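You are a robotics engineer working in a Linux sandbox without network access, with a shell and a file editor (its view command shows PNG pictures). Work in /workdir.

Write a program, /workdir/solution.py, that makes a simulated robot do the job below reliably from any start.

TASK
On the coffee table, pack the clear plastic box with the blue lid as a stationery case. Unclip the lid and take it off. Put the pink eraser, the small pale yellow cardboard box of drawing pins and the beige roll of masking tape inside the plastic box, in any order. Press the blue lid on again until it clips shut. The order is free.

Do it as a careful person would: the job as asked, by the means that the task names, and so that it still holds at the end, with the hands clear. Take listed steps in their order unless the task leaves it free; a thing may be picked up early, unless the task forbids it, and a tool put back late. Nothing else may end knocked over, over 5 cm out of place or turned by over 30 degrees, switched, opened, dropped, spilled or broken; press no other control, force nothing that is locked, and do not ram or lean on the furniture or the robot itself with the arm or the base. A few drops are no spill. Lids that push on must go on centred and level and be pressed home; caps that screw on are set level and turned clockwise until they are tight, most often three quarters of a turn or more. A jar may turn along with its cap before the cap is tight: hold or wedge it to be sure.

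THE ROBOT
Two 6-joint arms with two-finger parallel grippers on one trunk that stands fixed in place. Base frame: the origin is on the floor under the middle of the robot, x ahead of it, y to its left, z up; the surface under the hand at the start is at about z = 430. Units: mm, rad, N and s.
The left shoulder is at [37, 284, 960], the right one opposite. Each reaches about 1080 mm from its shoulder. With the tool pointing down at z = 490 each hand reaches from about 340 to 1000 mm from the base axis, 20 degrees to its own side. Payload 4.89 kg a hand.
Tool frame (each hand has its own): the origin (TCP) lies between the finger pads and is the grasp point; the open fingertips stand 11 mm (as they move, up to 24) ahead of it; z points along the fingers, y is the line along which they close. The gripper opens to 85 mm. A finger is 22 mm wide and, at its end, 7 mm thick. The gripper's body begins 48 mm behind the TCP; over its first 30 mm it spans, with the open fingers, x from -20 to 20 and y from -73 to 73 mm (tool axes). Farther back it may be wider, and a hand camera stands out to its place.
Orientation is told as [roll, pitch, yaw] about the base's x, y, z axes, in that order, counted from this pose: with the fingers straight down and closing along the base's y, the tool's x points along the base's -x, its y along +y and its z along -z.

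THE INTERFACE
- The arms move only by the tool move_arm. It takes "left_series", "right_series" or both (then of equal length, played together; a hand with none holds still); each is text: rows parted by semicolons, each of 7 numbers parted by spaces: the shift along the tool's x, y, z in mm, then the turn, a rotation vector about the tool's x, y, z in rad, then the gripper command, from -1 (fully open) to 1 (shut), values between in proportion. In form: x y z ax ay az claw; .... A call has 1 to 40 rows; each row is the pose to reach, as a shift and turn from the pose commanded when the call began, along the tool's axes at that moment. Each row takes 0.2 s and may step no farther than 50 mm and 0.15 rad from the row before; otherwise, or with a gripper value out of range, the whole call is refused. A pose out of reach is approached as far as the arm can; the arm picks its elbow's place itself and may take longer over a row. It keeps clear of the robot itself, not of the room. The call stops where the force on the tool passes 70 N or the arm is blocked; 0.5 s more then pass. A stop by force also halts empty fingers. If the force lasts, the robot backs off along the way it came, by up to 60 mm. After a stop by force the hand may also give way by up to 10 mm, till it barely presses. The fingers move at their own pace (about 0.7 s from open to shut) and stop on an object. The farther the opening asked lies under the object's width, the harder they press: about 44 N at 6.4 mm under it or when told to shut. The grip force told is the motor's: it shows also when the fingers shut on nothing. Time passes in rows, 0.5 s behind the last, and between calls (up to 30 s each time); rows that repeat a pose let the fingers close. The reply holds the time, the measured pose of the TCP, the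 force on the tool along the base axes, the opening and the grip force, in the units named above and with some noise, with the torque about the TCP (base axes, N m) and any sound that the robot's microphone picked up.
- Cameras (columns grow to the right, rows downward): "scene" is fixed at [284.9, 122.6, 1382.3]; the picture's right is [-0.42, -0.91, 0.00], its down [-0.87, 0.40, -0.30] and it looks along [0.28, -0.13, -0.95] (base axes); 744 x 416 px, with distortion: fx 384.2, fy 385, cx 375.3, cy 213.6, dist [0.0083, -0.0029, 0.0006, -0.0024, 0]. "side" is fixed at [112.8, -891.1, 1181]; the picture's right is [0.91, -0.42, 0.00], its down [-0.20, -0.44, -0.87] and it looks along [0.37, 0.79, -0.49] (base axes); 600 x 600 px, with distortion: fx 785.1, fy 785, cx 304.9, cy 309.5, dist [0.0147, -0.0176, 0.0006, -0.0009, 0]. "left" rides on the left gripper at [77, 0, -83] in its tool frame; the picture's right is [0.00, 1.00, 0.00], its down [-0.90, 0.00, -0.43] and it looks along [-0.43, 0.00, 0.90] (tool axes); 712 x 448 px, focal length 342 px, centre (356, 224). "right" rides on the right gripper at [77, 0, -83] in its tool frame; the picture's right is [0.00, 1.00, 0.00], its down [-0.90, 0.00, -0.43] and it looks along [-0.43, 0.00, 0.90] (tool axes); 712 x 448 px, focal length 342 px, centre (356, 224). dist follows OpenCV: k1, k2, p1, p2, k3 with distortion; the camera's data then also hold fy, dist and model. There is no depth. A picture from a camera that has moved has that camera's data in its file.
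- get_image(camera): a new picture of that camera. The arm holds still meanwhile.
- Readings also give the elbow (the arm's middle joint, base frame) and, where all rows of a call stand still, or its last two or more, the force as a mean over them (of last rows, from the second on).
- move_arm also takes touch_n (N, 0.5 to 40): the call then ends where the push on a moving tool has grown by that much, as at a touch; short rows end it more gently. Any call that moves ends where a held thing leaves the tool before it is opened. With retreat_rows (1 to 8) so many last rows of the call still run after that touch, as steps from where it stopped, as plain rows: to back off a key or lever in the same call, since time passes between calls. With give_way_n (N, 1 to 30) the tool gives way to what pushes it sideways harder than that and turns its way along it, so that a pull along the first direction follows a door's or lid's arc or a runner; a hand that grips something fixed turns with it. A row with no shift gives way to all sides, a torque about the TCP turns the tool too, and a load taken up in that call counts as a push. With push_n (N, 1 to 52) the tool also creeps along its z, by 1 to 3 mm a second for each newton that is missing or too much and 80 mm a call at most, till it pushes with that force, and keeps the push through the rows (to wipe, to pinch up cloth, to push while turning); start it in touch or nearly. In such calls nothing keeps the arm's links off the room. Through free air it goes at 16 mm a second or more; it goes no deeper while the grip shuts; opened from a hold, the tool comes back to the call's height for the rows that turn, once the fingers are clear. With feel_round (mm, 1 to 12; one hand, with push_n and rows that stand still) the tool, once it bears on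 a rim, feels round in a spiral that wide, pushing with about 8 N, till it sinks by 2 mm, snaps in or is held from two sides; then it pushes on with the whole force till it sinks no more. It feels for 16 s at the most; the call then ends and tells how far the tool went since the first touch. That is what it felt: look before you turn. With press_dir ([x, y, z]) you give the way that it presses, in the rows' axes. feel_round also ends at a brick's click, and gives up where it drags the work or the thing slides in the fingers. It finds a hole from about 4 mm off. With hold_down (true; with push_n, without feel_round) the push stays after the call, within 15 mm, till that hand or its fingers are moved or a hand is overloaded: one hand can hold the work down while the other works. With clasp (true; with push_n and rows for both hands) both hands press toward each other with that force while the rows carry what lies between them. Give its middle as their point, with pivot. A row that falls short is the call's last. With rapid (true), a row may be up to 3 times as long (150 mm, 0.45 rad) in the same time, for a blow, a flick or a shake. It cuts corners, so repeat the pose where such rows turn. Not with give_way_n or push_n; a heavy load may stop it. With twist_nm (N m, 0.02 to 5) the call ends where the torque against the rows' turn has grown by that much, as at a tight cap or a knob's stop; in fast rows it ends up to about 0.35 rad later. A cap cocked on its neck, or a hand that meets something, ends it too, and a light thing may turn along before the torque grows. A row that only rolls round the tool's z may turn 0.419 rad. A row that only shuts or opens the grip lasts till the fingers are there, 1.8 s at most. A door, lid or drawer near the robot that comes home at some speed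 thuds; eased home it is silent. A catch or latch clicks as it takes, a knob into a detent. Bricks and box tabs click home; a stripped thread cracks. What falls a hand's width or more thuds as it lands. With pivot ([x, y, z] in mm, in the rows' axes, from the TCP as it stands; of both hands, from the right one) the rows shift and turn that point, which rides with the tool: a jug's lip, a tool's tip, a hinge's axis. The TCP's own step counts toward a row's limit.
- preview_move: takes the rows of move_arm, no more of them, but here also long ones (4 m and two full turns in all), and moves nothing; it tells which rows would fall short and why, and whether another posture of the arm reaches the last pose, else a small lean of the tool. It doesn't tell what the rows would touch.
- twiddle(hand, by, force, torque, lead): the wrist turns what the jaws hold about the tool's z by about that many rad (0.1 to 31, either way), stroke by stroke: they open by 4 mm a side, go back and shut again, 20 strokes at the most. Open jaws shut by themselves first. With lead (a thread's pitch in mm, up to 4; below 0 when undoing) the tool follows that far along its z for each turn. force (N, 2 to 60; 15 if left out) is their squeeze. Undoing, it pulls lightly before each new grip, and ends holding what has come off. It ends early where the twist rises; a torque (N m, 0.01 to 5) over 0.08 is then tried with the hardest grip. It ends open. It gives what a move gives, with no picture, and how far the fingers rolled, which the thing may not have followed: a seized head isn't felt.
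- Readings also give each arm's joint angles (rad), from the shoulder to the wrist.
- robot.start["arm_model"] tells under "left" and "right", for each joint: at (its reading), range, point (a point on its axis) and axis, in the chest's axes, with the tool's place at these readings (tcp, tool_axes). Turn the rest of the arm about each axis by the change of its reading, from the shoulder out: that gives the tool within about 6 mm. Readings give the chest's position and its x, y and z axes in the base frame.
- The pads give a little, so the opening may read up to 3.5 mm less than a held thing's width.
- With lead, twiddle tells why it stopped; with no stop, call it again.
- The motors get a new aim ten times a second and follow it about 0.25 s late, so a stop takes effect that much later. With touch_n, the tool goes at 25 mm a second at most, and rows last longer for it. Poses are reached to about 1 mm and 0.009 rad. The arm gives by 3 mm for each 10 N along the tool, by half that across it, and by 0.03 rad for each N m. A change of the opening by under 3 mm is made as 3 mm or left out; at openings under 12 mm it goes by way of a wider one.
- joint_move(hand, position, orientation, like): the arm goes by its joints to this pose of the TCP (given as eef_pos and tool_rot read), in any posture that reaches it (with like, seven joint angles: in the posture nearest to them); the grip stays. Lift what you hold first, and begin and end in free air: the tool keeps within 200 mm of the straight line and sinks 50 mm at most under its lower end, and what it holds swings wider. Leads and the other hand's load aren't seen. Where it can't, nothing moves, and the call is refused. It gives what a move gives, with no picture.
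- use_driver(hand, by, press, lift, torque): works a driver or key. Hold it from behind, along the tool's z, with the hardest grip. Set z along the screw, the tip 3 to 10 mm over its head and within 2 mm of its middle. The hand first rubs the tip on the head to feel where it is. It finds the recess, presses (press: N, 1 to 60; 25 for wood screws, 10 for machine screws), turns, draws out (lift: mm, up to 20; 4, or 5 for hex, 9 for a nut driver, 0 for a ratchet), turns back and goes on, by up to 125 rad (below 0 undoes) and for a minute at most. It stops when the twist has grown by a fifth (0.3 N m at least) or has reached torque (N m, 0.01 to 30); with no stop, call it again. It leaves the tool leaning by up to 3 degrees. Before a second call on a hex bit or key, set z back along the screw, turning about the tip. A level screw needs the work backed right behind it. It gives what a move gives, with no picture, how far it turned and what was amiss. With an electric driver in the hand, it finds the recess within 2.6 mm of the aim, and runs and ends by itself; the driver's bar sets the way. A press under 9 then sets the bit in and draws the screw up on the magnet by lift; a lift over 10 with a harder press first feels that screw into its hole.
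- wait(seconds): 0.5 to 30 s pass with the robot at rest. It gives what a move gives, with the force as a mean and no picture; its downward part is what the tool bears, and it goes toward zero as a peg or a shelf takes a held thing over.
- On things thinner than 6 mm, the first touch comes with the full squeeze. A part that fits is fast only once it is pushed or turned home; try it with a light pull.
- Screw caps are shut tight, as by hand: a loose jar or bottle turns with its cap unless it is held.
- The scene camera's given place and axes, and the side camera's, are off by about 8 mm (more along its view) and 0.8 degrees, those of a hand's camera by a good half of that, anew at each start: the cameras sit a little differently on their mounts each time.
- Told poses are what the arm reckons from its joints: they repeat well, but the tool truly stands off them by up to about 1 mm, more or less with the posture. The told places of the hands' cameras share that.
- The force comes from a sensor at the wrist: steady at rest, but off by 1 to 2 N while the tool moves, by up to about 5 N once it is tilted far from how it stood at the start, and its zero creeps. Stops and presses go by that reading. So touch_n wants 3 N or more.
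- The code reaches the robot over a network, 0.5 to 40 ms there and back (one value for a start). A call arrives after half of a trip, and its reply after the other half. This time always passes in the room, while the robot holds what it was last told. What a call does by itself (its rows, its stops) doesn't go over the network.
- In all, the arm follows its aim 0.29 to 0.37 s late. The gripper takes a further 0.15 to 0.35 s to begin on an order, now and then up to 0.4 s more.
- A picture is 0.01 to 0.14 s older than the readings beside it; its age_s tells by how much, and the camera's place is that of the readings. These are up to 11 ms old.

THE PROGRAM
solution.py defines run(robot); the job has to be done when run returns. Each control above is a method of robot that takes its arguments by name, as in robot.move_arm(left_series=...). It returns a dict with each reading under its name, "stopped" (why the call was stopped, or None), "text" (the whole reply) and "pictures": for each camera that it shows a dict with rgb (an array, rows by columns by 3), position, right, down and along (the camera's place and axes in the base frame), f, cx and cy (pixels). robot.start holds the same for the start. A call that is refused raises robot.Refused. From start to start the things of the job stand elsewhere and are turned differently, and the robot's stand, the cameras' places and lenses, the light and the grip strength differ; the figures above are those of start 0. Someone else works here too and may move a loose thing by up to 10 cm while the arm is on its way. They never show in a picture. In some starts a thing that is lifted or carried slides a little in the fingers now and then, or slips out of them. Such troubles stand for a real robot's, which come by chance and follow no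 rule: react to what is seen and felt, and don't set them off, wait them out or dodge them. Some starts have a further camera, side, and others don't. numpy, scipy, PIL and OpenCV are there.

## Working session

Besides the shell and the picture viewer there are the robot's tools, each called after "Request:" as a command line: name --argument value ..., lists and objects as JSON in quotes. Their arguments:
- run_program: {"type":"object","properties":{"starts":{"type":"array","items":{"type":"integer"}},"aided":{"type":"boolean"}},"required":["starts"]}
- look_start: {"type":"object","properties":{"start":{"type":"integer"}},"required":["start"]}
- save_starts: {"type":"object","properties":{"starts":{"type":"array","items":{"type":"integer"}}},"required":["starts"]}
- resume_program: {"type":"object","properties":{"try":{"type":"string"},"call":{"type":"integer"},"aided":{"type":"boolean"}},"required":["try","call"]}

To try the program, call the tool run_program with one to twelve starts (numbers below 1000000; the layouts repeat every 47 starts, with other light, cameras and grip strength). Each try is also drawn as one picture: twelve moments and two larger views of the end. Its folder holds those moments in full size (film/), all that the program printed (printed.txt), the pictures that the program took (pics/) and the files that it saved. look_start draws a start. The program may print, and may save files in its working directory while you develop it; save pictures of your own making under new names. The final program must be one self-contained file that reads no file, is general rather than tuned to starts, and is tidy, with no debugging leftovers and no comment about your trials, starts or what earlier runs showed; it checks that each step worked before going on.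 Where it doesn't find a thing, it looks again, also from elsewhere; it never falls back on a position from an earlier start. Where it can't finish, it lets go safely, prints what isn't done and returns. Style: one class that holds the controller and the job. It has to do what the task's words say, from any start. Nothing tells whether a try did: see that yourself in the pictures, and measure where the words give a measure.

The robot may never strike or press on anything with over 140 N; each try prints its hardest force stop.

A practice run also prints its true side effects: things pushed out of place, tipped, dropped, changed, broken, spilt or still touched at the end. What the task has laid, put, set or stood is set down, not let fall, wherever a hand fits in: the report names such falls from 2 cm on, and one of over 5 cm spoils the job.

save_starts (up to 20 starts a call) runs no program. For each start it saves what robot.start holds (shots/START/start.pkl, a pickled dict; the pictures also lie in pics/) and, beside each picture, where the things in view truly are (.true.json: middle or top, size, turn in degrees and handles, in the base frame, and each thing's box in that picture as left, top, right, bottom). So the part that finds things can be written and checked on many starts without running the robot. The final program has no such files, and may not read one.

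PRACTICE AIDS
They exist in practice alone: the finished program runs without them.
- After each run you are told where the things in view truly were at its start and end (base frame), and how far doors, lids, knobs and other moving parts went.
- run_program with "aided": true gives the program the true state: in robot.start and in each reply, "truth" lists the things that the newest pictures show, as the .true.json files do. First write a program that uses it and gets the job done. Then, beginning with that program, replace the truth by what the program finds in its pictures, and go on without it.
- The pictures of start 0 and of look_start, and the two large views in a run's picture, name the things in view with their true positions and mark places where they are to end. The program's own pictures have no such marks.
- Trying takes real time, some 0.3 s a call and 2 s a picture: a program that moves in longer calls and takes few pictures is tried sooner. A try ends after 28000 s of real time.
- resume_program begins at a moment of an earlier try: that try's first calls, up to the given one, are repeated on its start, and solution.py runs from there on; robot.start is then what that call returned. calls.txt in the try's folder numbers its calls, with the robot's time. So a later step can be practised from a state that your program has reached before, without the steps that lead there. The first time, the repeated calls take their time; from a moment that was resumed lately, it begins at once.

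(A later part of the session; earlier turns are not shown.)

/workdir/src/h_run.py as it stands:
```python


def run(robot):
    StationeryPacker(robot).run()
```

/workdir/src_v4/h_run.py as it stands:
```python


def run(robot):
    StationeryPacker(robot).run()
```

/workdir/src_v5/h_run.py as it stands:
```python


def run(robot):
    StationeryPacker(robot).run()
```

View /tmp/s109.png

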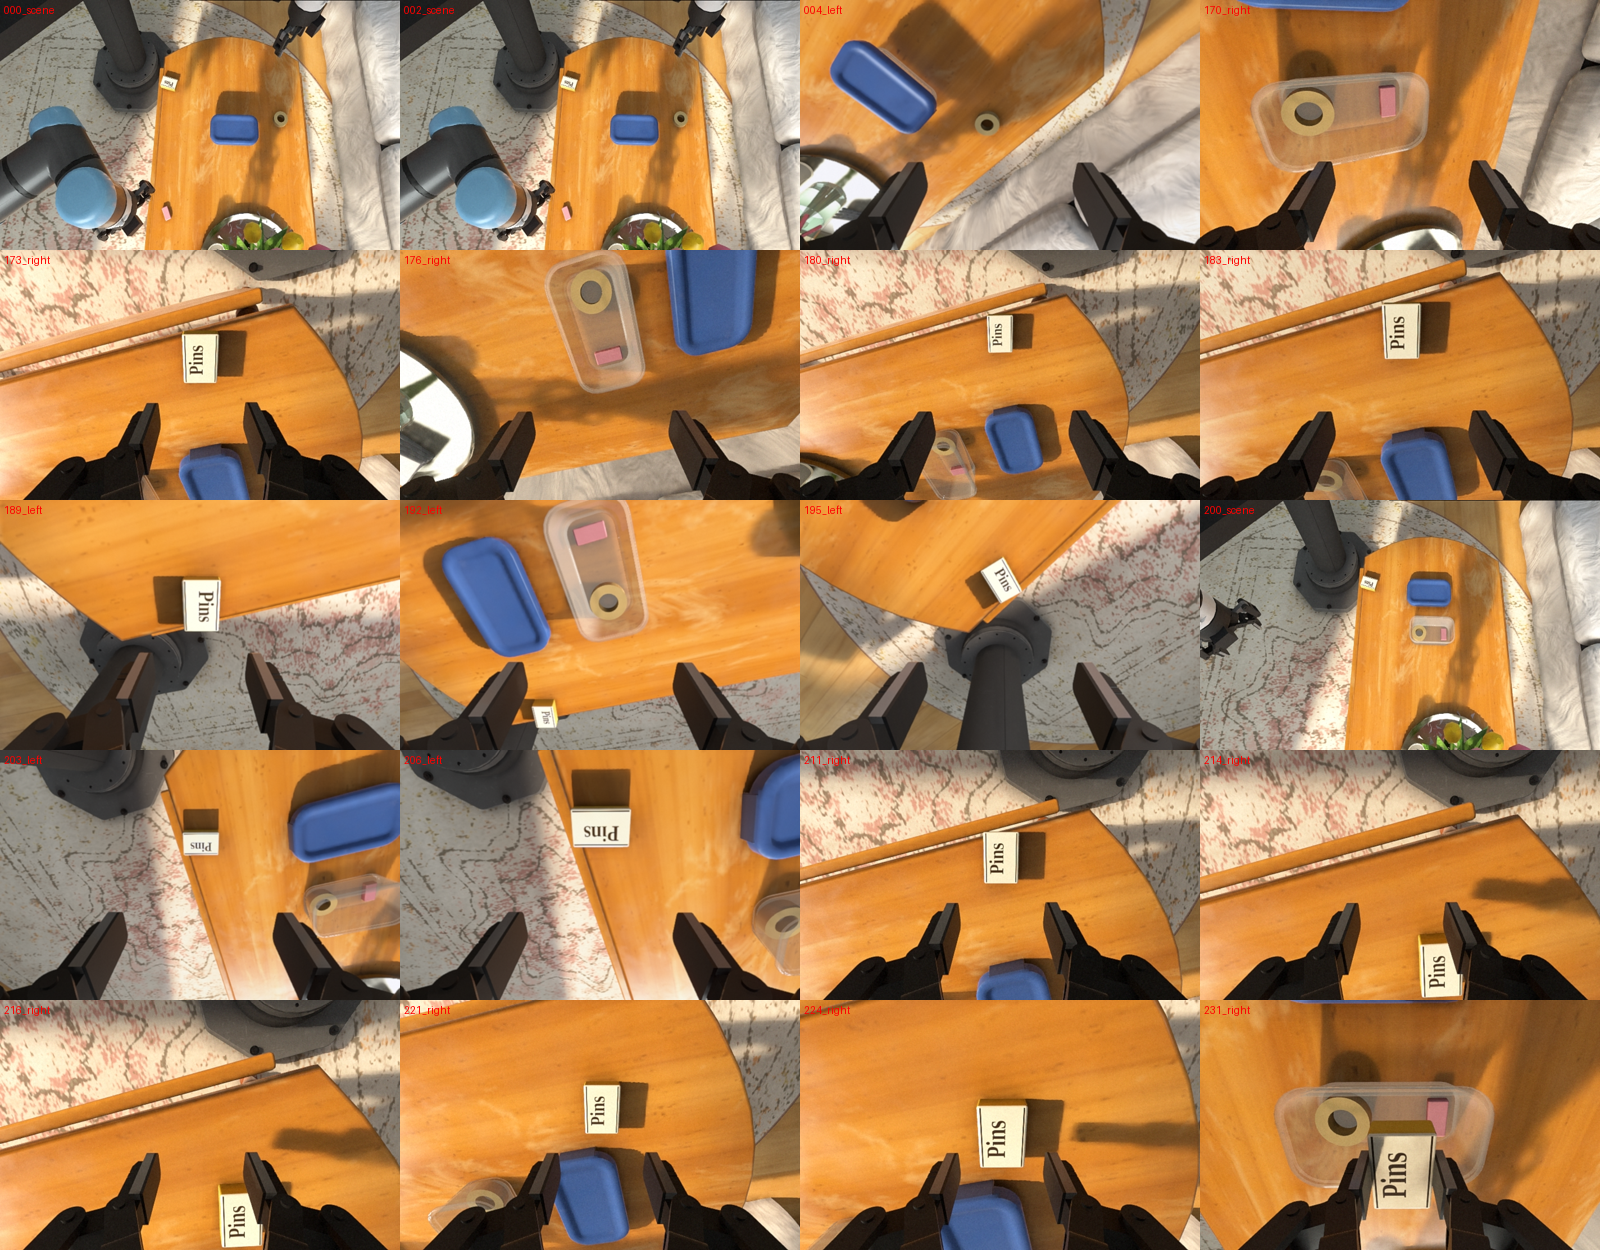

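```bash
cd /workdir && sed -n 420,1000p solution.py
```

```text
        lens = np.array([[picture["f"], 0, picture["cx"] - 0.5],
                         [0, picture.get("fy", picture["f"]), picture["cy"] - 0.5], [0, 0, 1]])
        rgb = cv2.undistort(picture["rgb"], lens, np.array(picture.get("dist", np.zeros(5)), float))
        chroma = np.diff(np.log(cv2.GaussianBlur(np.float32(rgb), (0, 0), 0.7) + 8), axis=2)
        wood = chroma[(chroma[..., 0] < -0.2) & (chroma[..., 1] < -0.45) & (rgb[..., 0] > 70)]
        tint = np.float32((chroma - (np.median(wood, axis=0) if len(wood) > 5000 else WOOD)) * (2, 1))
        told = self.pose(picture["position"])
        axes = np.column_stack([picture[axis] for axis in ("right", "down", "along")])
        told[:3, :3] = Rotation.from_matrix(axes).as_matrix()
        grey = cv2.GaussianBlur(np.float32(rgb).mean(axis=2), (0, 0), 0.7) + 8
        ink = np.float32(grey < 0.62 * cv2.morphologyEx(grey, cv2.MORPH_CLOSE, np.ones((9, 9))))
        view = {"camera": camera, "told": told, "lens": lens, "tint": tint, "ink": ink}
        if camera in HANDS:
            for side in (-1, 1):
                finger = self.finger(self.gap(camera)) * (1, side, 1)
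                self.blank(view, self.apply(self.tool(camera), finger), 7 if self.mount[camera].any() else 20)
        return view

    def shoot(self, camera):
        """A new picture, taken once the arms have come to rest."""
        self.note(self.robot.wait(seconds=0.5))
        return self.view_of(camera, self.robot.get_image(camera=camera)["pictures"][camera])

    def camera_pose(self, view):
        mount = self.mount.get(view["camera"], np.zeros(6))
        return view["told"] @ self.pose(mount[:3], mount[3:])

    def project(self, view, points):
        local = self.apply(np.linalg.inv(self.camera_pose(view)), points) @ view["lens"].T
        return local[..., :2] / np.maximum(local[..., 2:], 5.0)

    def blank(self, view, corners, margin):
        """Marks what lies behind a convex body as not seen."""
        hull = np.int32(cv2.convexHull(np.float32(self.project(view, corners))))
        mask = cv2.fillConvexPoly(np.zeros(view["tint"].shape[:2], np.uint8), hull, 1)
        view["tint"][cv2.polylines(mask, [hull], True, 1, 2 * margin) > 0] = np.nan

    @staticmethod
    def sample(view, pixels, layer="tint"):
        return cv2.remap(view[layer], np.float32(pixels), None, cv2.INTER_LINEAR, borderValue=(np.nan,) * 2)

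    @staticmethod
    def unlikeness(tint, colour):
        """How far the tints lie from the colour, in its tolerances."""
        return np.linalg.norm(tint - colour[:2], axis=-1) / colour[2]

    def likeness(self, tint, colour):
        return np.exp(-self.unlikeness(tint, colour) ** 2)

    @staticmethod
    def grid(centre, reach, cell):
        """A level square of points round the centre."""
        steps = np.arange(-(reach // cell), reach // cell + 1) * cell
        return np.stack(np.broadcast_arrays(steps[None, :], steps[:, None], 0.0), axis=-1) + centre

    # ------------------------------------------------------------------ finding things

    @staticmethod
    def ring(length, width, radius, z):
        """Points round a level rectangle with rounded corners."""
        angles = np.radians(np.add.outer([0, 90, 180, 270], np.linspace(0, 90, 9))).ravel()
        corners = np.repeat([(1, 1), (-1, 1), (-1, -1), (1, -1)], 9, axis=0) * (length / 2 - radius, width / 2 - radius)
        return np.column_stack([corners + radius * np.column_stack([np.cos(angles), np.sin(angles)]), np.full(36, z)])

    def shape(self, name, look):
        """The convex parts whose outlines make up the thing's edge in a picture."""
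        length, width, height = look.size
        if name == LID:
            body = [self.ring(length - 2 * inset, width - 2 * inset, 30 - inset, -depth)
                    for inset, depth in ((4.5, 0), (1.3, 1.3), (0, 4.5), (0, 16.5))]
            return [np.vstack(body), self.ring(length, 52, 0.1, -height)]
        if name == BOX:
            return [np.vstack([self.ring(160.2, 89.6, 25.5, z) for z in (0, -4)]), self.ring(143.4, 72.2, 22.6, -57.6)]
        if name == TAPE and length != width:
            return [np.vstack([self.ring(length, length, length / 2, y)[:, [0, 2, 1]] - (0, 0, length / 2)
                               for y in (-width / 2, width / 2)])]
        radius = length / 2 if name == TAPE else 0.5
        return [np.vstack([self.ring(length, width, radius, z) for z in ((0,) if look.top_only else (0, -height))])]

    def edges(self, view, name, look, place, reach):
        """Pairs points of the thing's outline with the edges of its colour nearby in the picture.

        Returns the points in the thing's frame, the edges' pixels and normals, and the share in view.
        """
        parts = self.shape(name, look)
        corners, part = np.vstack(parts), np.repeat(range(len(parts)), [len(points) for points in parts])
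        pixels = self.project(view, self.apply(place, corners))
        a = cv2.convexHull(np.float32(pixels), returnPoints=False).ravel()
        b = np.roll(a, -1)
        way = np.append(0, np.cumsum(np.linalg.norm(corners[b] - corners[a], axis=1) * (part[a] == part[b])))
        index, share = np.divmod(np.interp((np.arange(SAMPLES) + 0.5) / SAMPLES * way[-1], way, range(len(way))), 1)
        a, b = a[index.astype(int)], b[index.astype(int)]
        points = corners[a] + share[:, None] * (corners[b] - corners[a])
        normals = (pixels[b] - pixels[a])[:, ::-1] * (1, -1)
        normals /= np.linalg.norm(normals, axis=1, keepdims=True) + 1e-9
        pixels = self.project(view, self.apply(place, points))
        steps = np.arange(-round(reach) - 2, round(reach) + 3)
        unlike = self.unlikeness(self.sample(view, pixels[:, None] + steps[:, None] * normals[:, None]), look.colour)
        inner, outer = unlike[:, :-4], unlike[:, 4:]
        weight = np.exp(-inner ** 2) if look.top_only else (inner < 1.4) * (1 - np.exp(-outer ** 2))
        rise = np.nan_to_num(unlike[:, 2:] - unlike[:, :-2])
        strength = np.nan_to_num(rise[:, 1:-1] * weight)
        peak = strength.argmax(axis=1) + 1
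        before, top, after = (rise[np.arange(SAMPLES), peak + shift] for shift in (-1, 0, 1))
        offset = steps[peak + 1] + np.clip((after - before) / np.maximum(4 * top - 2 * (before + after), 1e-6), -1, 1)
        seen = np.isfinite(unlike[:, len(steps) // 2 - 2:len(steps) // 2 + 3]).all(axis=1)
        found = seen & (strength.max(axis=1) > 0.17)
        return points[found], (pixels + offset[:, None] * normals)[found], normals[found], seen.mean()

    def misfit(self, views, place, edges):
        """How many pixels the outline's points lie off their edges."""
        return np.concatenate([np.sum((self.project(view, self.apply(place, points)) - pixels) * normals, axis=1)
                               for view, (points, pixels, normals, _) in zip(views, edges)])

    @staticmethod
    def solve(misfits, x, tolerance):
        """Least squares in which far-off edges count little; x counts in units of its slack."""
        def residuals(x):
            off = misfits(x) / tolerance
            return np.append(tolerance * np.sign(off) * np.sqrt(np.log1p(off ** 2)), x)
        return least_squares(residuals, x, max_nfev=8).x

    def fit(self, views, name, look, guess, slack, hidden, frame=None):
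        """Fits the thing's outline to the pictures; returns how well it fits, from 0 to 1, and the place.

        The slack tells how far the guess may be off along and about the axes of the frame, and
        hidden what share of the outline may be out of sight.
        """
        frame = self.pose(guess[:3, 3]) if frame is None else frame
        scale = views[0]["lens"][0, 0] / np.linalg.norm(guess[:3, 3] - views[0]["told"][:3, 3])
        local = np.linalg.inv(frame) @ guess

        def moved(x):
            return frame @ self.pose(x[:3] * slack[:3], x[3:] * slack[3:]) @ local

        x = np.zeros(6)
        for reach in np.array([0.6, 0.4, 0.2, 0.1, 0.0]) * slack[0] * scale + 3:
            edges = [self.edges(view, name, look, moved(x), reach) for view in views]
            if max(len(found[0]) for found in edges) < SAMPLES / 6:
                return 0.0, guess
            x = self.solve(lambda x: self.misfit(views, moved(x), edges), x, reach / 3)
        misfit = self.misfit(views, moved(x), edges)
        misfit -= np.clip(np.median(misfit), -1.0, 1.0)
        in_sight = sum(max(found[3], 1 - hidden) for found in edges)
        return np.sum(np.exp(-(misfit / (1.2 + 0.3 * scale)) ** 2)) / SAMPLES / in_sight, moved(x)

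    def zones(self, name, look, yaw):
        """A level grid round a thing at the origin, and which of its points lie on the thing and round it."""
        length, width, _ = look.size
        points = self.grid((0, 0, 0), 0.7 * length + 12, self.cell(look))
        beside = self.beside(name, look.size, self.apply(self.flat(0, 0, 0, -yaw), points))
        inside = (beside < 0) & (beside > (-TAPE_WALL if length == width else -np.inf))
        return points, inside, ~inside & (beside < 12)

    @staticmethod
    def cell(look):
        return 2.0 + look.size[0] / 50

    def guesses(self, view, name, look, centre, reach):
        """Level places round the centre where a patch of the thing's colour and shape shows."""
        length, width, _ = look.size
        points = self.grid(centre, reach + length / 2, self.cell(look))
        colour = np.float32(np.nan_to_num(self.likeness(self.sample(view, self.project(view, points)), look.colour)))
        yaws = [0.0] if length == width else np.radians(np.arange(0, 180, 12))
        scores = []
        for yaw in yaws:
            _, inside, around = self.zones(name, look, yaw)
            scores.append(cv2.filter2D(colour, -1, np.float32(inside / inside.sum() - around / around.sum())))
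        best, found = np.max(scores, axis=0), []
        for _ in range(4):
            peak = np.unravel_index(best.argmax(), best.shape)
            if best[peak] > 0.1:
                found.append(self.flat(*points[peak], yaws[np.argmax([score[peak] for score in scores])]))
            best[np.linalg.norm(points - points[peak], axis=-1) < 0.8 * length] = 0
        return found

    def support_under(self, place):
        """The height of what a small thing rests on at that place."""
        for name, height in ((BOX, BOX_FLOOR), (LID, TABLE + SIZE[LID][2] - LID_RECESS)):
            if name in self.place and name not in self.lost and not self.clipped and name not in self.load.values():
                if self.outside(name, place[:3, 3]) < -8:
                    return height
        return TABLE

    def at_height(self, view, place, height):
        """The level place at that height that lies on the same line of sight."""
        eye = self.camera_pose(view)[:3, 3]
        return self.flat(*eye + (place[:3, 3] - eye) * (height - eye[2]) / (place[2, 3] - eye[2]), self.yaw(place))

    def rests(self, view, name, look, guess):
        """Where on the line of sight the thing may rest; one that has fallen may be balanced on the box's rim."""
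        if name not in SMALL_THINGS:
            return [guess]
        below, on_rim = (self.at_height(view, guess, z + look.size[2]) for z in (self.support_under(guess), BOX_TOP))
        if self.clipped or (name not in self.lost and self.place[name][2, 3] < BOX_TOP + 5.0):
            return [below]
        return [below, on_rim] if abs(self.outside(BOX, on_rim[:3, 3])) < look.size[0] / 2 else [below]

    def plausible(self, view, name, look, place, on_wood):
        """Whether the thing lies off the tray with wood round it, and its colour fills its outline.

        Beyond the table's edge, where the patterned rug shows, the colour has to be purer.
        """
        points, inside, around = self.zones(name, look, 0.0)
        tint = self.sample(view, self.project(view, self.apply(place, points)))
        inner, outer = (tint[zone & np.isfinite(tint[..., 0])] for zone in (inside, around))
        fill = 0.35 if self.table is None or self.edge_room(place[None, :3, 3]) > 0 else 0.65
        if not len(inner) or not len(outer) or self.likeness(inner, look.colour).mean() < fill:
            return False
        if self.tray is not None and np.linalg.norm(place[:2, 3] - self.tray) < TRAY_RADIUS - 15:
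            return False
        return not on_wood or self.support_under(place) > TABLE or self.likeness(outer, WOODEN).mean() > 0.2

    def sightings(self, view, name, look, near):
        """Yields how well and where the picture shows the thing, for each spot that is good enough."""
        eye = self.camera_pose(view)
        middle = eye[:3, 3] + eye[:3, 2] * (TABLE - eye[2, 3]) / min(eye[2, 2], -0.3)
        centre, reach = (middle, min(700.0, 1.2 * (eye[2, 3] - TABLE))) if near is None else (near, 125.0)
        tracked = near is not None and name not in self.lost and look.size == self.look[name].size
        known = [self.place[name]] if tracked else []
        top = TABLE + look.size[2]
        if name == LID:
            top = known[0][2, 3] if known else BOX_TOP + LID_OVER_BOX
        tilted = known and known[0][2, 2] < 0.99
        unseated = view["camera"] in HANDS and not self.mount[view["camera"]].any()
        slack = ZOOMING if unseated and name == LID and self.clipped else SLIDING
        for guess in known + ([] if tilted else self.guesses(view, name, look, np.append(centre[:2], top), reach)):
            expected = any(guess is place for place in known)
            for start in self.rests(view, name, look, guess):
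                score, place = self.fit([view], name, look, start, slack, 0.55 if expected else 0.15)
                least = LIKELY if expected and self.apart(guess, place)[0] < 10 else SURE
                if score > least and self.plausible(view, name, look, place, not expected):
                    yield score, place

    def shows_pins_in_box(self, view):
        """The white top of the pins is lost against the box's floor, but its print and its yellow sides are not."""
        pixels = self.project(view, self.apply(self.place[BOX], self.grid((0, 0, -37), BOX_END, 1.0)[35:-35]))
        tint = self.sample(view, pixels)
        ink = self.sample(view, pixels, "ink")[self.unlikeness(tint, WHITE) < 1.2]
        return ink.sum() > 100 or np.sum(self.unlikeness(tint, YELLOW) < 0.8) > 200

    def calibrate(self, views):
        """Fits the hand cameras' seats and the lid's place to pictures of the lid from all round."""
        guess, look = self.place[LID], LOOKS[LID][0]

        def adopt(x):
            self.mount = dict(zip(HANDS, x[3:].reshape(2, 6) * MOUNT_SLACK))
            return guess @ self.flat(*x[:2] * SLIDING[:2], 0, x[2] * SLIDING[5])

        x = np.zeros(15)
        for reach in (30, 16, 8, 4, 3):
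            edges = [self.edges(view, LID, look, adopt(x), reach) for view in views]
            x = self.solve(lambda x: self.misfit(views, adopt(x), edges), x, reach / 3)
        self.put(LID, adopt(x))
< truncated lines 255-304 >
...   poses = []
        for yaw in np.radians(np.arange(0, 360, 30)):
            for lean in leans:
                pose = self.downward(target, yaw) @ self.pose(turn=(0, -lean, 0)) @ self.pose(-sight)
                if self.arm_room(hand, pose) > 30 and abs(self.roll(hand, pose)) < 2.8:
                    poses.append(pose)
                    break
        return poses

    def view_from(self, hand, pose):
        self.take_turn(hand)
        self.travel(hand, pose, OPEN)
        return self.shoot(hand)

    def look_at(self, target, distance, hands=HANDS):
        """The picture of the target by the hand that gets there most easily, in a list; empty out of reach."""
        options = [(self.apart(self.aim[hand], pose)[0] + 900 * (1 + pose[2, 2]) ** 0.5
                    + 40 * abs(self.roll(hand, pose) - self.roll(hand, self.aim[hand])), hand, pose)
                   for hand in hands for pose in self.viewpoints(hand, target, distance)]
        return [self.view_from(*min(options, key=lambda option: option[0])[1:])] if options else []

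    def look_round(self, hand, poses):
        """Pictures from the three of the poses that differ most."""
        if len(poses) > 3:
            poses = max(itertools.combinations(poses, 3),
                        key=lambda three: min(self.apart(a, b)[1] for a, b in itertools.combinations(three, 2)))
        poses = sorted(poses, key=lambda pose: self.roll(hand, pose), reverse=bool(self.roll(hand, self.aim[hand]) > 0))
        return [self.view_from(hand, pose) for pose in poses]

    def put(self, name, place):
        """Notes where a thing is, heading as before; the box and its clipped lid go together."""
        heading = self.place[name][:3, 0] if name in self.place else np.array([1.0, 1.0, 0.0])
        if self.is_round(name):
            place = self.flat(*place[:3, 3], np.arctan2(heading[1], heading[0]))
        elif place[:3, 0] @ heading < 0:
            place = place @ self.flat(0, 0, 0, np.pi)
        self.place[name] = place
        self.lost.discard(name)
        if self.clipped and name in (BOX, LID):
            self.place[BOX] = self.flat(*place[:2, 3], BOX_TOP, self.yaw(place))
            self.place[LID] = self.raised(self.place[BOX], LID_OVER_BOX)
            self.lost -= {BOX, LID}

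    def spot(self, name, views, near=None, any_way_up=False):
        """Looks for the thing in the pictures and notes its place.

        A box that has jumped was moved by someone else, and from then on belongs where it is.
        """
        found = [(score + 0.08 * (look is LOOKS[name][0]), place, look)
                 for look in LOOKS[name] if any_way_up or look.size == self.look[name].size
                 for view in views for score, place in self.sightings(view, name, look, near)]
        if found:
            _, place, self.look[name] = max(found, key=lambda entry: entry[0])
            box = self.place.get(BOX)
            self.put(name, place)
            if self.home is not None and self.apart(box, self.place[BOX])[0] > 25.0:
                self.home = self.place[BOX] @ np.linalg.inv(box) @ self.home
        return bool(found)

    def spot_in_box(self, name, view):
        """Looks for a thing that has just gone into the box."""
        if self.spot(name, [view], self.place[name][:3, 3]):
            return True
        if name == PINS and self.shows_pins_in_box(view):
            self.put(PINS, self.place[BOX] @ self.slot(PINS))
            return True
        return False

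    def confirm(self, hand, name):
        """Looks till two pictures agree on the thing's place, and returns the last; fails where it has moved."""
        expected = self.place[name]
        for _ in range(5):
            before, view = self.place[name], self.shoot(hand)
            if not self.spot(name, [view], before[:3, 3]):
                self.lost.add(name)
                raise StepFailed(f"the {name} is no longer where it was")
            if self.apart(before, self.place[name])[0] < 3.0:
                break
        distance, angle = self.apart(expected, self.place[name])
        if distance > 15.0 or angle > 0.2:
            raise StepFailed(f"the {name} has moved")
        return view

    def check_neighbours(self, view):
        """Fails where the picture shows that the box or the lid has been moved, maybe into the hand's way."""
        for name in {LID} if self.clipped else {BOX, LID} - self.lost:
            before = self.place[name]
            if self.spot(name, [view], before[:3, 3]) and self.apart(before, self.place[name])[0] > 15.0:
                raise StepFailed(f"the {name} has moved")
            self.put(name, before)

    def inspect(self, name):
        """Takes a close look at the thing from above, and searches for it where it is not there."""
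        if name not in self.lost:
            position = self.place[name][:3, 3]
            if self.spot(name, self.look_at(position, 230.0), position):
                return
        if not self.search(name):
            raise StepFailed(f"the {name} is nowhere to be seen")

    def lookouts(self, name):
        """Where to look for a thing: where it was last, where the scene camera suggests, and all round."""
        if name in self.place:
            yield np.append(self.place[name][:2, 3], TABLE)
        for hand in HANDS:
            self.park(hand)
        scene = self.shoot("scene")
        for look in LOOKS[name]:
            for guess in self.guesses(scene, name, look, MAP_MIDDLE + UP * look.size[2], 600.0)[:2]:
                yield guess[:3, 3]
        centre = np.append(self.place[BOX][:2, 3], TABLE) if BOX in self.place else MAP_MIDDLE
        points = self.grid(centre, 400.0, 200.0).reshape(-1, 3)
        yield from sorted(points, key=lambda point: np.linalg.norm(point - centre))

    def search(self, name):
        """Looks for a thing that may lie anywhere and any way up; a second, closer look has to agree."""
        self.lost.add(name)
        for target in self.lookouts(name):
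            views = self.look_at(target, 330.0)
            if name == LID and not self.clipped:
                if any(self.examine_lid(guess) for view in views
                       for guess in self.guesses(view, LID, self.look[LID], target + UP * 45.0, 200.0)[:1]):
                    return True
            elif self.spot(name, views, any_way_up=True):
                self.lost.add(name)
                position = self.place[name][:3, 3]
                if self.spot(name, self.look_at(position, 210.0), position, any_way_up=True):
                    return True
        return False

    def examine_lid(self, rough):
        """Finds how the loose lid lies, maybe tilted or upside down, in pictures from three sides."""
        rings = {hand: self.viewpoints(hand, rough[:3, 3], 240.0, (0.25, 0.0)) for hand in HANDS}
        hand = max(HANDS, key=lambda hand: len(rings[hand]))
        views, look = self.look_round(hand, rings[hand]), self.look[LID]
        if not views:
            return False
        fits = []
        for flip, tilt in itertools.product((0, 180), LID_TILTS):
            guess = rough @ self.pose(turn=np.radians(tilt)) @ self.pose(turn=np.radians((flip, 0, 0)))
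            fits.append(self.fit(views, LID, look, guess @ self.pose(UP * 8.0), TUMBLING, 0.15))
        fits = [self.fit(views, LID, look, place, TUMBLING, 0.15) for _, place in fits]
        score, place = max(fits, key=lambda entry: entry[0])
        if score > LIKELY:
            self.put(LID, place)
        return score > LIKELY

    def check_lid_in_hand(self, hand, view):
        """Corrects the grasp where the picture shows that the lid has slid in the fingers."""
        tool = self.tool(hand)
        expected = tool @ np.linalg.inv(self.grasp[hand])
        tips = self.backed(tool, -self.fingertip(RIM_WIDTH))
        score, place = self.fit([view], LID, self.look[LID], expected, IN_PINCH, 0.55, tips)
        distance, angle = self.apart(expected, place)
        if score > LIKELY and (distance > 2.5 or angle > 0.035):
            self.grasp[hand] = np.linalg.inv(place) @ tool

    def calibrate_cameras(self):
        """Has both hands look at the shut box from near and far; returns their pictures."""
        self.inspect(LID)
        lid, views = self.place[LID], []
        for hand in sorted(HANDS, key=lambda hand: self.apart(self.aim[hand], lid)[0]):
            views += self.look_round(hand, self.viewpoints(hand, lid[:3, 3], 165.0))
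            along = 90.0 if hand == "left" else -90.0
            for target in self.apply(lid, [(along, 140.0, -60.0), (-along, -140.0, -60.0)]):
                views += self.look_at(target, 330.0, [hand])
        self.calibrate(views)
        self.calibrated = all(sum(view["camera"] == hand for view in views) > 3 for hand in HANDS)
        return views

    def survey(self):
        """Finds the tray, the table and the things, and how the hand cameras sit."""
        first = [self.shoot(camera) for camera in CAMERAS]
        self.find_tray(first)
        for name in (LID, *SMALL_THINGS):
            self.spot(name, first[:1])
        for hand in HANDS:
            self.park(hand)
        if self.tray is None:
            self.find_tray(first + [self.shoot(camera) for camera in CAMERAS])
        views = self.calibrate_cameras()
        self.home = self.place[BOX]
        self.find_tray(views)
        self.find_table(first[:1] + views)
        for name in SMALL_THINGS:
            if name in self.lost or not self.spot(name, views, self.place[name][:3, 3]):
                self.inspect(name)

    # ------------------------------------------------------------------ grasps and free places

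    def lid_pinch(self, x=0.0, y=LID_RIM, z=-LID_RECESS, yaw=0.0, lean=0.0):
        """A pinch that reaches down to that point of the lid, by default on a raised long rim; angles in degrees."""
        yaw, lean = np.radians((yaw, lean))
        tips = self.downward((x, y, z + 11.0 * abs(np.sin(lean))), yaw) @ self.pose(turn=(0, lean, 0))
        return self.backed(tips, self.fingertip(RIM_WIDTH))

    def lid_pinches(self):
        """All pinches with their costs, the plain ones first; the others are for a lid that has fallen."""
        pinches = []
        for lean, yaw in itertools.product((0, 20, -20, 35, -35, 55, -55), (0, 180)):
            pinches += [(5 * abs(lean), self.lid_pinch(y=y, yaw=yaw, lean=lean)) for y in (LID_RIM, -LID_RIM)]
            pinches.append((30 + 5 * abs(lean), self.lid_pinch(LID_END_RIM, 0, yaw=yaw + 90, lean=lean)))
        for (cost, lean), yaw in itertools.product(((250, ON_EDGE), (450, 0), (480, 30), (480, -30)), (90, -90)):
            pinches.append((cost, self.pose(turn=(np.pi, 0, 0)) @ self.lid_pinch(LID_TAB, 0, 12.0, yaw, lean)))
        return sorted(pinches, key=lambda entry: entry[0])

    def lid_way(self, grasp):
        """The lid's places in the box's frame: aside, above, hooked over one end and one side, and let down."""
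        side = np.sign(grasp[1, 3])
        tab, skirt = np.array([83.0, 0.0, -27.0]), np.array([0.0, 47.0 * side, -17.0])
        stops = [(tab, (0, -LOOK_PAST * side, 28), (0, 0, 0)), (tab, (0, 0, 28), (0, 0, 0))]
        stops += [(tab, (x, 0, z), (0, 6, 0)) for x, z in ((4, 28), (4, 14), (-5.5, 14), (-4, 14))]
        stops += [(skirt, (-4, y * side, z), (-tilt * side, 0, 0))
                  for y, z, tilt in ((4.5, 14, 12), (4.5, 4, 12), (-4, 4, 12), (-4, 3, 0))]
        return [self.pose(hinge + shift + LID_OVER_BOX * UP, np.radians(turn)) @ self.pose(-hinge)
                for hinge, shift, turn in stops]

    def can_lay_lid(self, hand, grasp, box):
        return all(self.reaches(hand, box @ place @ grasp, 30.0) for place in self.lid_way(grasp))

    def can_shut(self, box):
        return any(self.can_lay_lid(hand, self.lid_pinch(y=y, yaw=yaw), box)
                   for hand in HANDS for y in (LID_RIM, -LID_RIM) for yaw in (0, 180))

    def body_grasp(self):
        """The slanting grasp round the near end of the box, under the lid, in the box's frame."""
        tips = self.downward((-53.0, 0.0, 16.5 - SIZE[BOX][2])) @ self.pose(turn=(0, np.radians(52), 0))
        return self.backed(tips, self.fingertip(BOX_WAIST))

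    def can_hold(self, box):
        pose = box @ self.body_grasp()
        return self.room_along("right", [pose, self.backed(pose, 80.0)]) > 15

    def reaches(self, hand, pose, lift=60.0):
        return self.room_along(hand, [pose, self.raised(pose, lift)]) > 15

    def times_tried(self, pose):
        """How often a grasp like this one has come to nothing since the last one that held."""
        return sum(distance < 12 and angle < 0.15 for distance, angle in (self.apart(pose, old) for old in self.tried))

    def lid_grasp(self):
        """The best way to take the loose lid, or None: (cost, hand, grasp, the lid's place, fit for the box)."""
        box, best = self.place[BOX], None
        for (cost, grasp), hand, flip in itertools.product(self.lid_pinches(), HANDS, (0.0, np.pi)):
            lid = self.place[LID] @ self.flat(0, 0, 0, flip)
            pose = lid @ grasp
            if pose[2, 2] > -0.4 or (best and cost > best[0]):
                continue
            arm = self.room_to_work(hand, pose)
            if arm < 5 or min(self.gripper_room(self.backed(pose, back), PINCH_OPENING, [LID]) for back in (0, 30)) < 2:
                continue
            fit = cost == 0 and self.can_lay_lid(hand, grasp, box)
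            goal = box @ self.lid_way(grasp)[0]
            way = self.apart(lid, goal)[0] + 50 * abs(self.roll(hand, pose) - self.roll(hand, goal @ grasp))
            mislaid = sum(by == hand and self.apart(old, grasp)[0] < 20 for by, old in self.mislaid)
            cost += (0.1 * way + (20 * min(mislaid, 2) if fit else 90) + 3 * max(0.0, 25 - arm)
                     + 60 * self.times_tried(pose))
            if best is None or cost < best[0]:
                best = cost, hand, grasp, lid, fit
        return best

    def hands_reaching_in(self, box):
        return sum(bool(self.ways_in(hand, PINS, self.downward((0, 0, 8)), box)) for hand in HANDS)

    def box_grade(self, box):
        """0 where the box cannot be worked on, else how many hands reach into it."""
        lid = self.raised(box, LID_OVER_BOX)
        pinched = all(self.reaches("left", lid @ self.lid_pinch(along)) for along in (-25, 20))
        return self.hands_reaching_in(box) if pinched and self.can_hold(box) and self.can_shut(box) else 0

    def in_box(self, place):
        return self.outside(BOX, place[:3, 3]) < -5.0 and place[2, 3] < BOX_TOP

    def in_the_way(self, place):
        """The small things that the box would meet or crowd when slid to the place."""
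        way = np.vstack([self.apply(pose, self.outline(BOX)) for pose in self.straight(self.place[BOX], place, 20.0)])
        end = self.apply(place, self.outline(BOX))
        return [name for name in SMALL_THINGS if name not in self.packed | self.lost
```

```bash
cd /workdir && cat dev/mock.py | head -120; cat ds.py | head -60; cat build.sh; ls dev src
```

```text
"""A crude stand-in for the robot, to smoke-test the program offline."""
exec(open('/workdir/dev/off.py').read())
K=StationeryPacker
def rgb_of(c):
    g=np.exp(c[0]/2+WOOD[0]); b=g*np.exp(c[1]+WOOD[1]); v=np.array([1,g,b]); return tuple(float(x) for x in v/v.max()*200-8)
class Mock:
    class Refused(Exception): pass
    def __init__(s,n,events=()):
        s.start=start(n); s.j=j=job(n); s.tool={h:j.tool(h) for h in HANDS}; s.gap={h:85.0 for h in HANDS}; s.held={h:None for h in HANDS}
        s.p=dict(j.place); s.look=dict(j.look); s.table=j.place[BOX].copy(); s.t=0; s.clipped=True; s.events=list(events); s.rows=0
    def reply(s,stopped=None,text=""):
        r=dict(time=s.t,stopped=stopped,text=text)
        for h in HANDS:
            T=s.tool[h]@np.diag([-1.,1,-1,1])
            r.update({h+"_eef_pos":T[:3,3].copy(),h+"_tool_rot":Rotation.from_matrix(T[:3,:3]).as_euler("xyz"),h+"_finger_gap":s.gap[h],h+"_gripper_force":20. if s.held[h] else 0.,h+"_wrist_force":np.zeros(3)})
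        return r
    def wait(s,seconds): s.t+=seconds; return s.reply()
    def foot(s,n): return K.apply(s.p[n],np.vstack(s.j.shape(n,s.look[n]._replace(top_only=False))))[:,2].min()
    def over(s,n,p): return K.beside(n,SIZE[n],K.apply(np.linalg.inv(s.p[n]),p))<0
    def settle(s,n):
        p=s.p[n]; z=TABLE+s.look[n].size[2]
        if n!=BOX and s.over(BOX,p[:3,3]): z+=41.5 if n==LID else 4
        if n==LID and p[2,2]<0.2: s.p[n]=K.flat(*p[:2,3],z,K.yaw(p)) if p[2,2]>-0.9 else K.flat(*p[:2,3],TABLE,K.yaw(p))@K.pose(turn=(np.pi,0,0)); return
        s.p[n]=s.p[BOX]@K.pose((0,0,8.3)) if n==LID and z>490 and K.apart(p,s.p[BOX])[0]<20 else K.flat(*p[:2,3],z,K.yaw(p))
    def move_arm(s,touch_n=None,**kw):
        (key,series),=kw.items(); h=key[:-7]; origin=s.tool[h]; rows=[np.array(r.split(),float) for r in series.split(";")]; text=""; assert len(rows)<=40
        for r in rows:
            T=origin@K.pose(r[:3],r[3:6]); d,a=K.apart(s.tool[h],T); assert d<=50 and a<=0.15,(d,a); s.t+=0.2
            old=s.tool[h]; s.tool[h]=T; want=(1-r[6])/2*85; tips=K.apply(T,(0,0,K.fingertip(s.gap[h])))
            if s.held[h]:
                n,rel,w=s.held[h]
                if want>w+1: s.held[h]=None; s.gap[h]=want; s.settle(n); continue
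                s.p[n]=T@rel
                if n==LID and s.clipped and s.held[OTHER[h]] and s.p[LID][2,3]>505: s.clipped=False; text="heard: pop"
                if s.clipped and n in (BOX,LID) and not s.held[OTHER[h]]: s.p[BOX if n==LID else LID]=K.raised(s.p[n],-7 if n==LID else 7)
                for e in s.events:
                    if e(s,n,h): s.events.remove(e); s.held[h]=None; s.gap[h]=want; return s.reply("left the tool")
                if touch_n and T[2,3]<old[2,3] and s.foot(n)<(BOX_FLOOR if n in SMALL_THINGS and s.over(BOX,T[:3,3]) else TABLE): return s.reply("touch")
            else:
                if want<s.gap[h]-1:
                    for n in (*SMALL_THINGS,LID,BOX):
                        q=K.apply(np.linalg.inv(s.p[n]),tips); y=s.p[n][:3,:3].T@T[:3,1]; size=s.look[n].size
                        if n==LID: w=12. if abs(abs(q[1])-LID_RIM)<8 and abs(q[0])<60 and -8<q[2]<0 else 3. if abs(abs(q[0])-84)<5 and abs(q[1])<20 and -27<q[2]<-8 else 0
                        elif n==BOX: w=78. if s.over(BOX,tips) and q[2]<-30 and s.gap[h]>80 else 0
                        else: w=size[int(abs(y[1])>0.7)] if np.hypot(*q[:2])<9 and -size[2]<q[2]<0 else 0
                        if want<w<s.gap[h]: s.held[h]=(n,np.linalg.inv(T)@s.p[n],w); want=w; break
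                s.gap[h]=want
                q=K.apply(np.linalg.inv(s.p[LID]),tips)
                if s.over(LID,tips) and -15<q[2]<-4 and T[2,3]<old[2,3] and not s.held[h] and s.p[LID][2,2]>0:
                    if touch_n: s.tool[h]=K.backed(T,-4-q[2]); return s.reply("touch")
                    if q[2]<-9 and not s.clipped and s.p[LID][2,3]>495: s.clipped=True; text="heard: snap"; s.p[LID]=K.raised(s.p[BOX],7)
        return s.reply(text=text)
    def get_image(s,camera):
        pic=dict(s.start["pictures"][camera]); pic.pop("dist",None)
        if camera in HANDS:
            T=s.tool[camera]; a=np.arctan2(0.43,0.9)
            pic.update(position=K.apply(T,(77,0,-83)),right=T[:3,1],down=T[:3,:3]@(-np.cos(a),0,-np.sin(a)),along=T[:3,:3]@(-np.sin(a),0,np.cos(a)))
        im=np.zeros_like(pic["rgb"]); im[:]=rgb_of((0.7,0.6)); view=dict(s.j.view_of("x",dict(pic,rgb=im)))
        def fill(points,c): cv2.fillConvexPoly(im,np.int32(cv2.convexHull(np.float32(np.clip(s.j.project(view,points),-1e5,1e5)))*8),rgb_of(c),16,3)
        cam=np.linalg.inv(view["told"])
        for u in range(-230,270,50):
            for v in range(-800,350,50):
                P=K.apply(s.table,[(u+i,v+k,-61) for i in(-1,51) for k in(-1,51)])
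                if K.apply(cam,P)[:,2].min()>20: fill(P,(0,0))
        P=K.apply(s.table,K.ring(332,332,166,-41)+(48,-420,0))
        if K.apply(cam,P)[:,2].min()>20: fill(P,(0.75,0.7))
        for n in sorted(s.p,key=lambda n:-1 if n==BOX else s.p[n][2,3]+(30 if n==LID else 0)):
            look=s.look[n]; P=K.apply(s.p[n],np.vstack(s.j.shape(n,look._replace(top_only=False))))
            if K.apply(cam,P)[:,2].min()<10: continue
            if n==LID:
                for part in s.j.shape(n,look)[:1]: fill(K.apply(s.p[n],part),BLUE)
                for x in (-1,1): fill(K.apply(s.p[n],[(x*a,y,z) for a in(83,85) for y in(-26,26) for z in(-10,-27)]),BLUE)
                continue
            fill(P,(0.3,-0.4) if look.top_only else look.colour); fill(K.apply(s.p[n],np.vstack(s.j.shape(n,look))),look.colour)
            if n==TAPE and look.top_only: fill(K.apply(s.p[n],K.ring(25,25,12.5,0)),(0,0))
        r=s.reply(); r["pictures"]={camera:dict(pic,rgb=im)}
        r["truth"]=[dict(name=Dev.NAMES[n],centre=p[:3,3].round(1).tolist(),foot_top_z=[0,p[2,3]],yaw=np.degrees(K.yaw(p)),tilt=round(np.degrees(np.arccos(np.clip(p[2,2],-1,1))))) for n,p in s.p.items()]
        return r
def drop(name,rel=None,look=0,skip=0):
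    """Slips the thing once it is up in the air; rel is its resting pose in the box's frame."""
    state={"skip":skip,"last":None}
    def event(s,n,h):
        if n!=name or s.foot(n)<465 or (n==LID and (s.clipped or bool(skip)!=any(s.over(BOX,s.p[m][:3,3]) for m in SMALL_THINGS) or s.over(BOX,s.p[n][:3,3]))): return False
        s.look[n]=LOOKS[n][look]
        if rel is None: s.settle(n)
        else: s.p[n]=s.p[BOX]@rel
        return True
    return event
def play(n,events=(),show=False):
    m=Mock(n,events); j=Dev(m)
    try: j.run()
    finally:
        if show: print("\n".join(j.lines))
    print(n,"t%.0f"%m.t,"pictures",len(j.log),"clipped",m.clipped,{k:K.apply(np.linalg.inv(m.p[BOX]),m.p[k][:3,3]).round() for k in SMALL_THINGS},"box moved %.0f"%K.apart(m.p[BOX],m.table)[0],flush=True)
    return m,j
if __name__=="__main__":
    for a in sys.argv[1:]: play(int(a.rstrip("v")),show=a.endswith("v"))
"""Dataset of logged views."""
import glob, pickle, numpy as np, cv2
NAMES = {"eraser": "pink eraser", "box of pins": "drawing pin box", "masking tape": "masking tape roll", "box": "food box", "lid": "lid"}
def runs(pat="02[1-9]"):
    return sorted(glob.glob(f"/workdir/runs/{pat}_start*/views.pkl"))
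def load(path):
    vs = pickle.load(open(path, "rb"))
    for i, v in enumerate(vs):
        v["id"] = path.split("/")[-2] + ":%d" % i
    return vs
def rgb(v):
    if "rgb" not in v: v["rgb"] = cv2.imdecode(v["png"], 1)
    return v["rgb"]
def get(id):
    r, i = id.split(":"); v = load(f"/workdir/runs/{r}/views.pkl")[int(i)]; rgb(v); return v
def sheet(ims, cols, path="v/m.png", labels=None, scale=1.0):
    ims = [cv2.resize(im, None, fx=scale, fy=scale, interpolation=cv2.INTER_AREA if scale < 1 else cv2.INTER_NEAREST) for im in ims]
    h = max(i.shape[0] for i in ims); w = max(i.shape[1] for i in ims)
    out = np.zeros((h * ((len(ims) + cols - 1) // cols), w * cols, 3), np.uint8)
    for k, im in enumerate(ims):
        if im.ndim == 2: im = np.dstack([im] * 3)
        im = np.ascontiguousarray(im)
        if labels: cv2.putText(im, labels[k], (2, 11), 0, 0.38, (0, 0, 0), 3); cv2.putText(im, labels[k], (2, 11), 0, 0.38, (255, 255, 0), 1)
        out[k // cols * h:k // cols * h + im.shape[0], k % cols * w:k % cols * w + im.shape[1]] = im
    cv2.imwrite(path, out[..., ::-1])
#!/bin/bash
# no arguments: the final program; else the class plus the given dev files
cd /workdir
cat src/[a-g]_*.py "${@:-src/h_run.py}" > solution.py
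python -c "import ast;ast.parse(open('solution.py').read())"
dev:
aid.py
base.py
colstat.py
e1.py
e10.py
e2.py
e3.py
e4.py
e5.py
e6.py
e7.py
e8.py
e9.py
go.py
log.py
mock.py
mounts.pkl
off.py
p1.py
p2.py
p3.py
rows0.pkl
rows1.pkl
shape.py
shape2.py
shape3.py
shape4.py
t1.py
t2.py
t3.py
t_hold.py
t_kin.py
t_stage.py
v1.py
v10.py
v11.py
v12.py
v13.py
v14.py
v15.py
v16.py
v17.py
v2.py
v3.py
v4.py
v5.py
v6.py
v7.py
v8.py
v9.py
vt.py
x1.py
x2.py
x3.py
x4.py
x5.py

src:
a_head.py
b_geom.py
c_move.py
d_see.py
e_look.py
f_plan.py
g_job.py
h_run.py
```

```bash
cd /workdir && sed -n 672,726p solution.py
```

```text
            x = self.solve(lambda x: self.misfit(views, adopt(x), edges), x, reach / 3)
        self.put(LID, adopt(x))
        if sum(np.sum(np.abs(self.misfit([view], self.place[LID], [found])) < 2) < 0.6 * SAMPLES * found[3]
               for view, found in zip(views, edges)) > 0.3 * len(views):
            self.mount = {hand: np.zeros(6) for hand in HANDS}
            raise StepFailed("the pictures of the lid do not agree")

    def wood_votes(self, views, height):
        """A level grid at that height, how many pictures show wood at each point and how many show it at all."""
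        points = self.grid(MAP_MIDDLE + UP * height, MAP_REACH, MAP_CELL)
        wood = np.array([self.likeness(self.sample(view, self.project(view, points)), WOODEN) for view in views])
        return points, np.sum(wood > 0.3, axis=0), np.isfinite(wood).sum(axis=0)

    def find_tray(self, views):
        """The tray with the flowers is a round hole in the wood."""
        points, wood, seen = self.wood_votes(views, 20.0)
        beyond = np.linalg.norm(self.grid((0, 0, 0), TRAY_RADIUS + 20, MAP_CELL), axis=-1) - TRAY_RADIUS

        def mean(values, low, high):
            zone = (low < beyond) & (beyond < high)
            return cv2.filter2D(np.float32(values), -1, np.float32(zone / zone.sum()), borderType=cv2.BORDER_CONSTANT)

        sign = np.where(wood, 0.5, -0.5) * (seen > 0)
        score = mean(sign, 0, 20) - mean(sign, -20, 0) - mean(wood > 0, -np.inf, -20)
        if score.max() > 0.28:
            self.tray = points[np.unravel_index(score.argmax(), score.shape)][:2]

    def find_table(self, views):
        """Maps how far each point of the wood round the box lies from its edge."""
        _, wood, seen = self.wood_votes(views, 0.0)
        wood = cv2.morphologyEx(np.uint8(wood > 0.6 * seen), cv2.MORPH_OPEN, np.ones((3, 3)))
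        table = np.zeros_like(wood)
        contours = cv2.findContours(wood, cv2.RETR_EXTERNAL, cv2.CHAIN_APPROX_SIMPLE)[0]
        cv2.drawContours(table, [max(contours, key=cv2.contourArea)], 0, 1, cv2.FILLED)
        cv2.fillConvexPoly(table, cv2.convexHull(self.cells(self.apply(self.place[BOX], self.outline(BOX, 45.0)))), 1)
        self.table = MAP_CELL * cv2.distanceTransform(table, cv2.DIST_L2, 5)

    @staticmethod
    def cells(points):
        return np.int32(np.clip(points[:, :2] - MAP_MIDDLE[:2] + MAP_REACH, 0, 2 * MAP_REACH) / MAP_CELL + 0.5)

    def edge_room(self, points):
        """Least distance from the points to the table's edge."""
        columns, rows = self.cells(points).T
        return self.table[rows, columns].min()

    # ------------------------------------------------------------------ looking

    def viewpoints(self, hand, target, distance, leans=(0.0, 0.2, 0.4)):
        """Tool poses all round the target that show it in the free part of the hand's picture."""
        sight = np.array([77.0, 0.0, -83.0]) + distance * np.array([-np.sin(0.22), 0.0, np.cos(0.22)])
        poses = []
        for yaw in np.radians(np.arange(0, 360, 30)):
            for lean in leans:
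                pose = self.downward(target, yaw) @ self.pose(turn=(0, -lean, 0)) @ self.pose(-sight)
```

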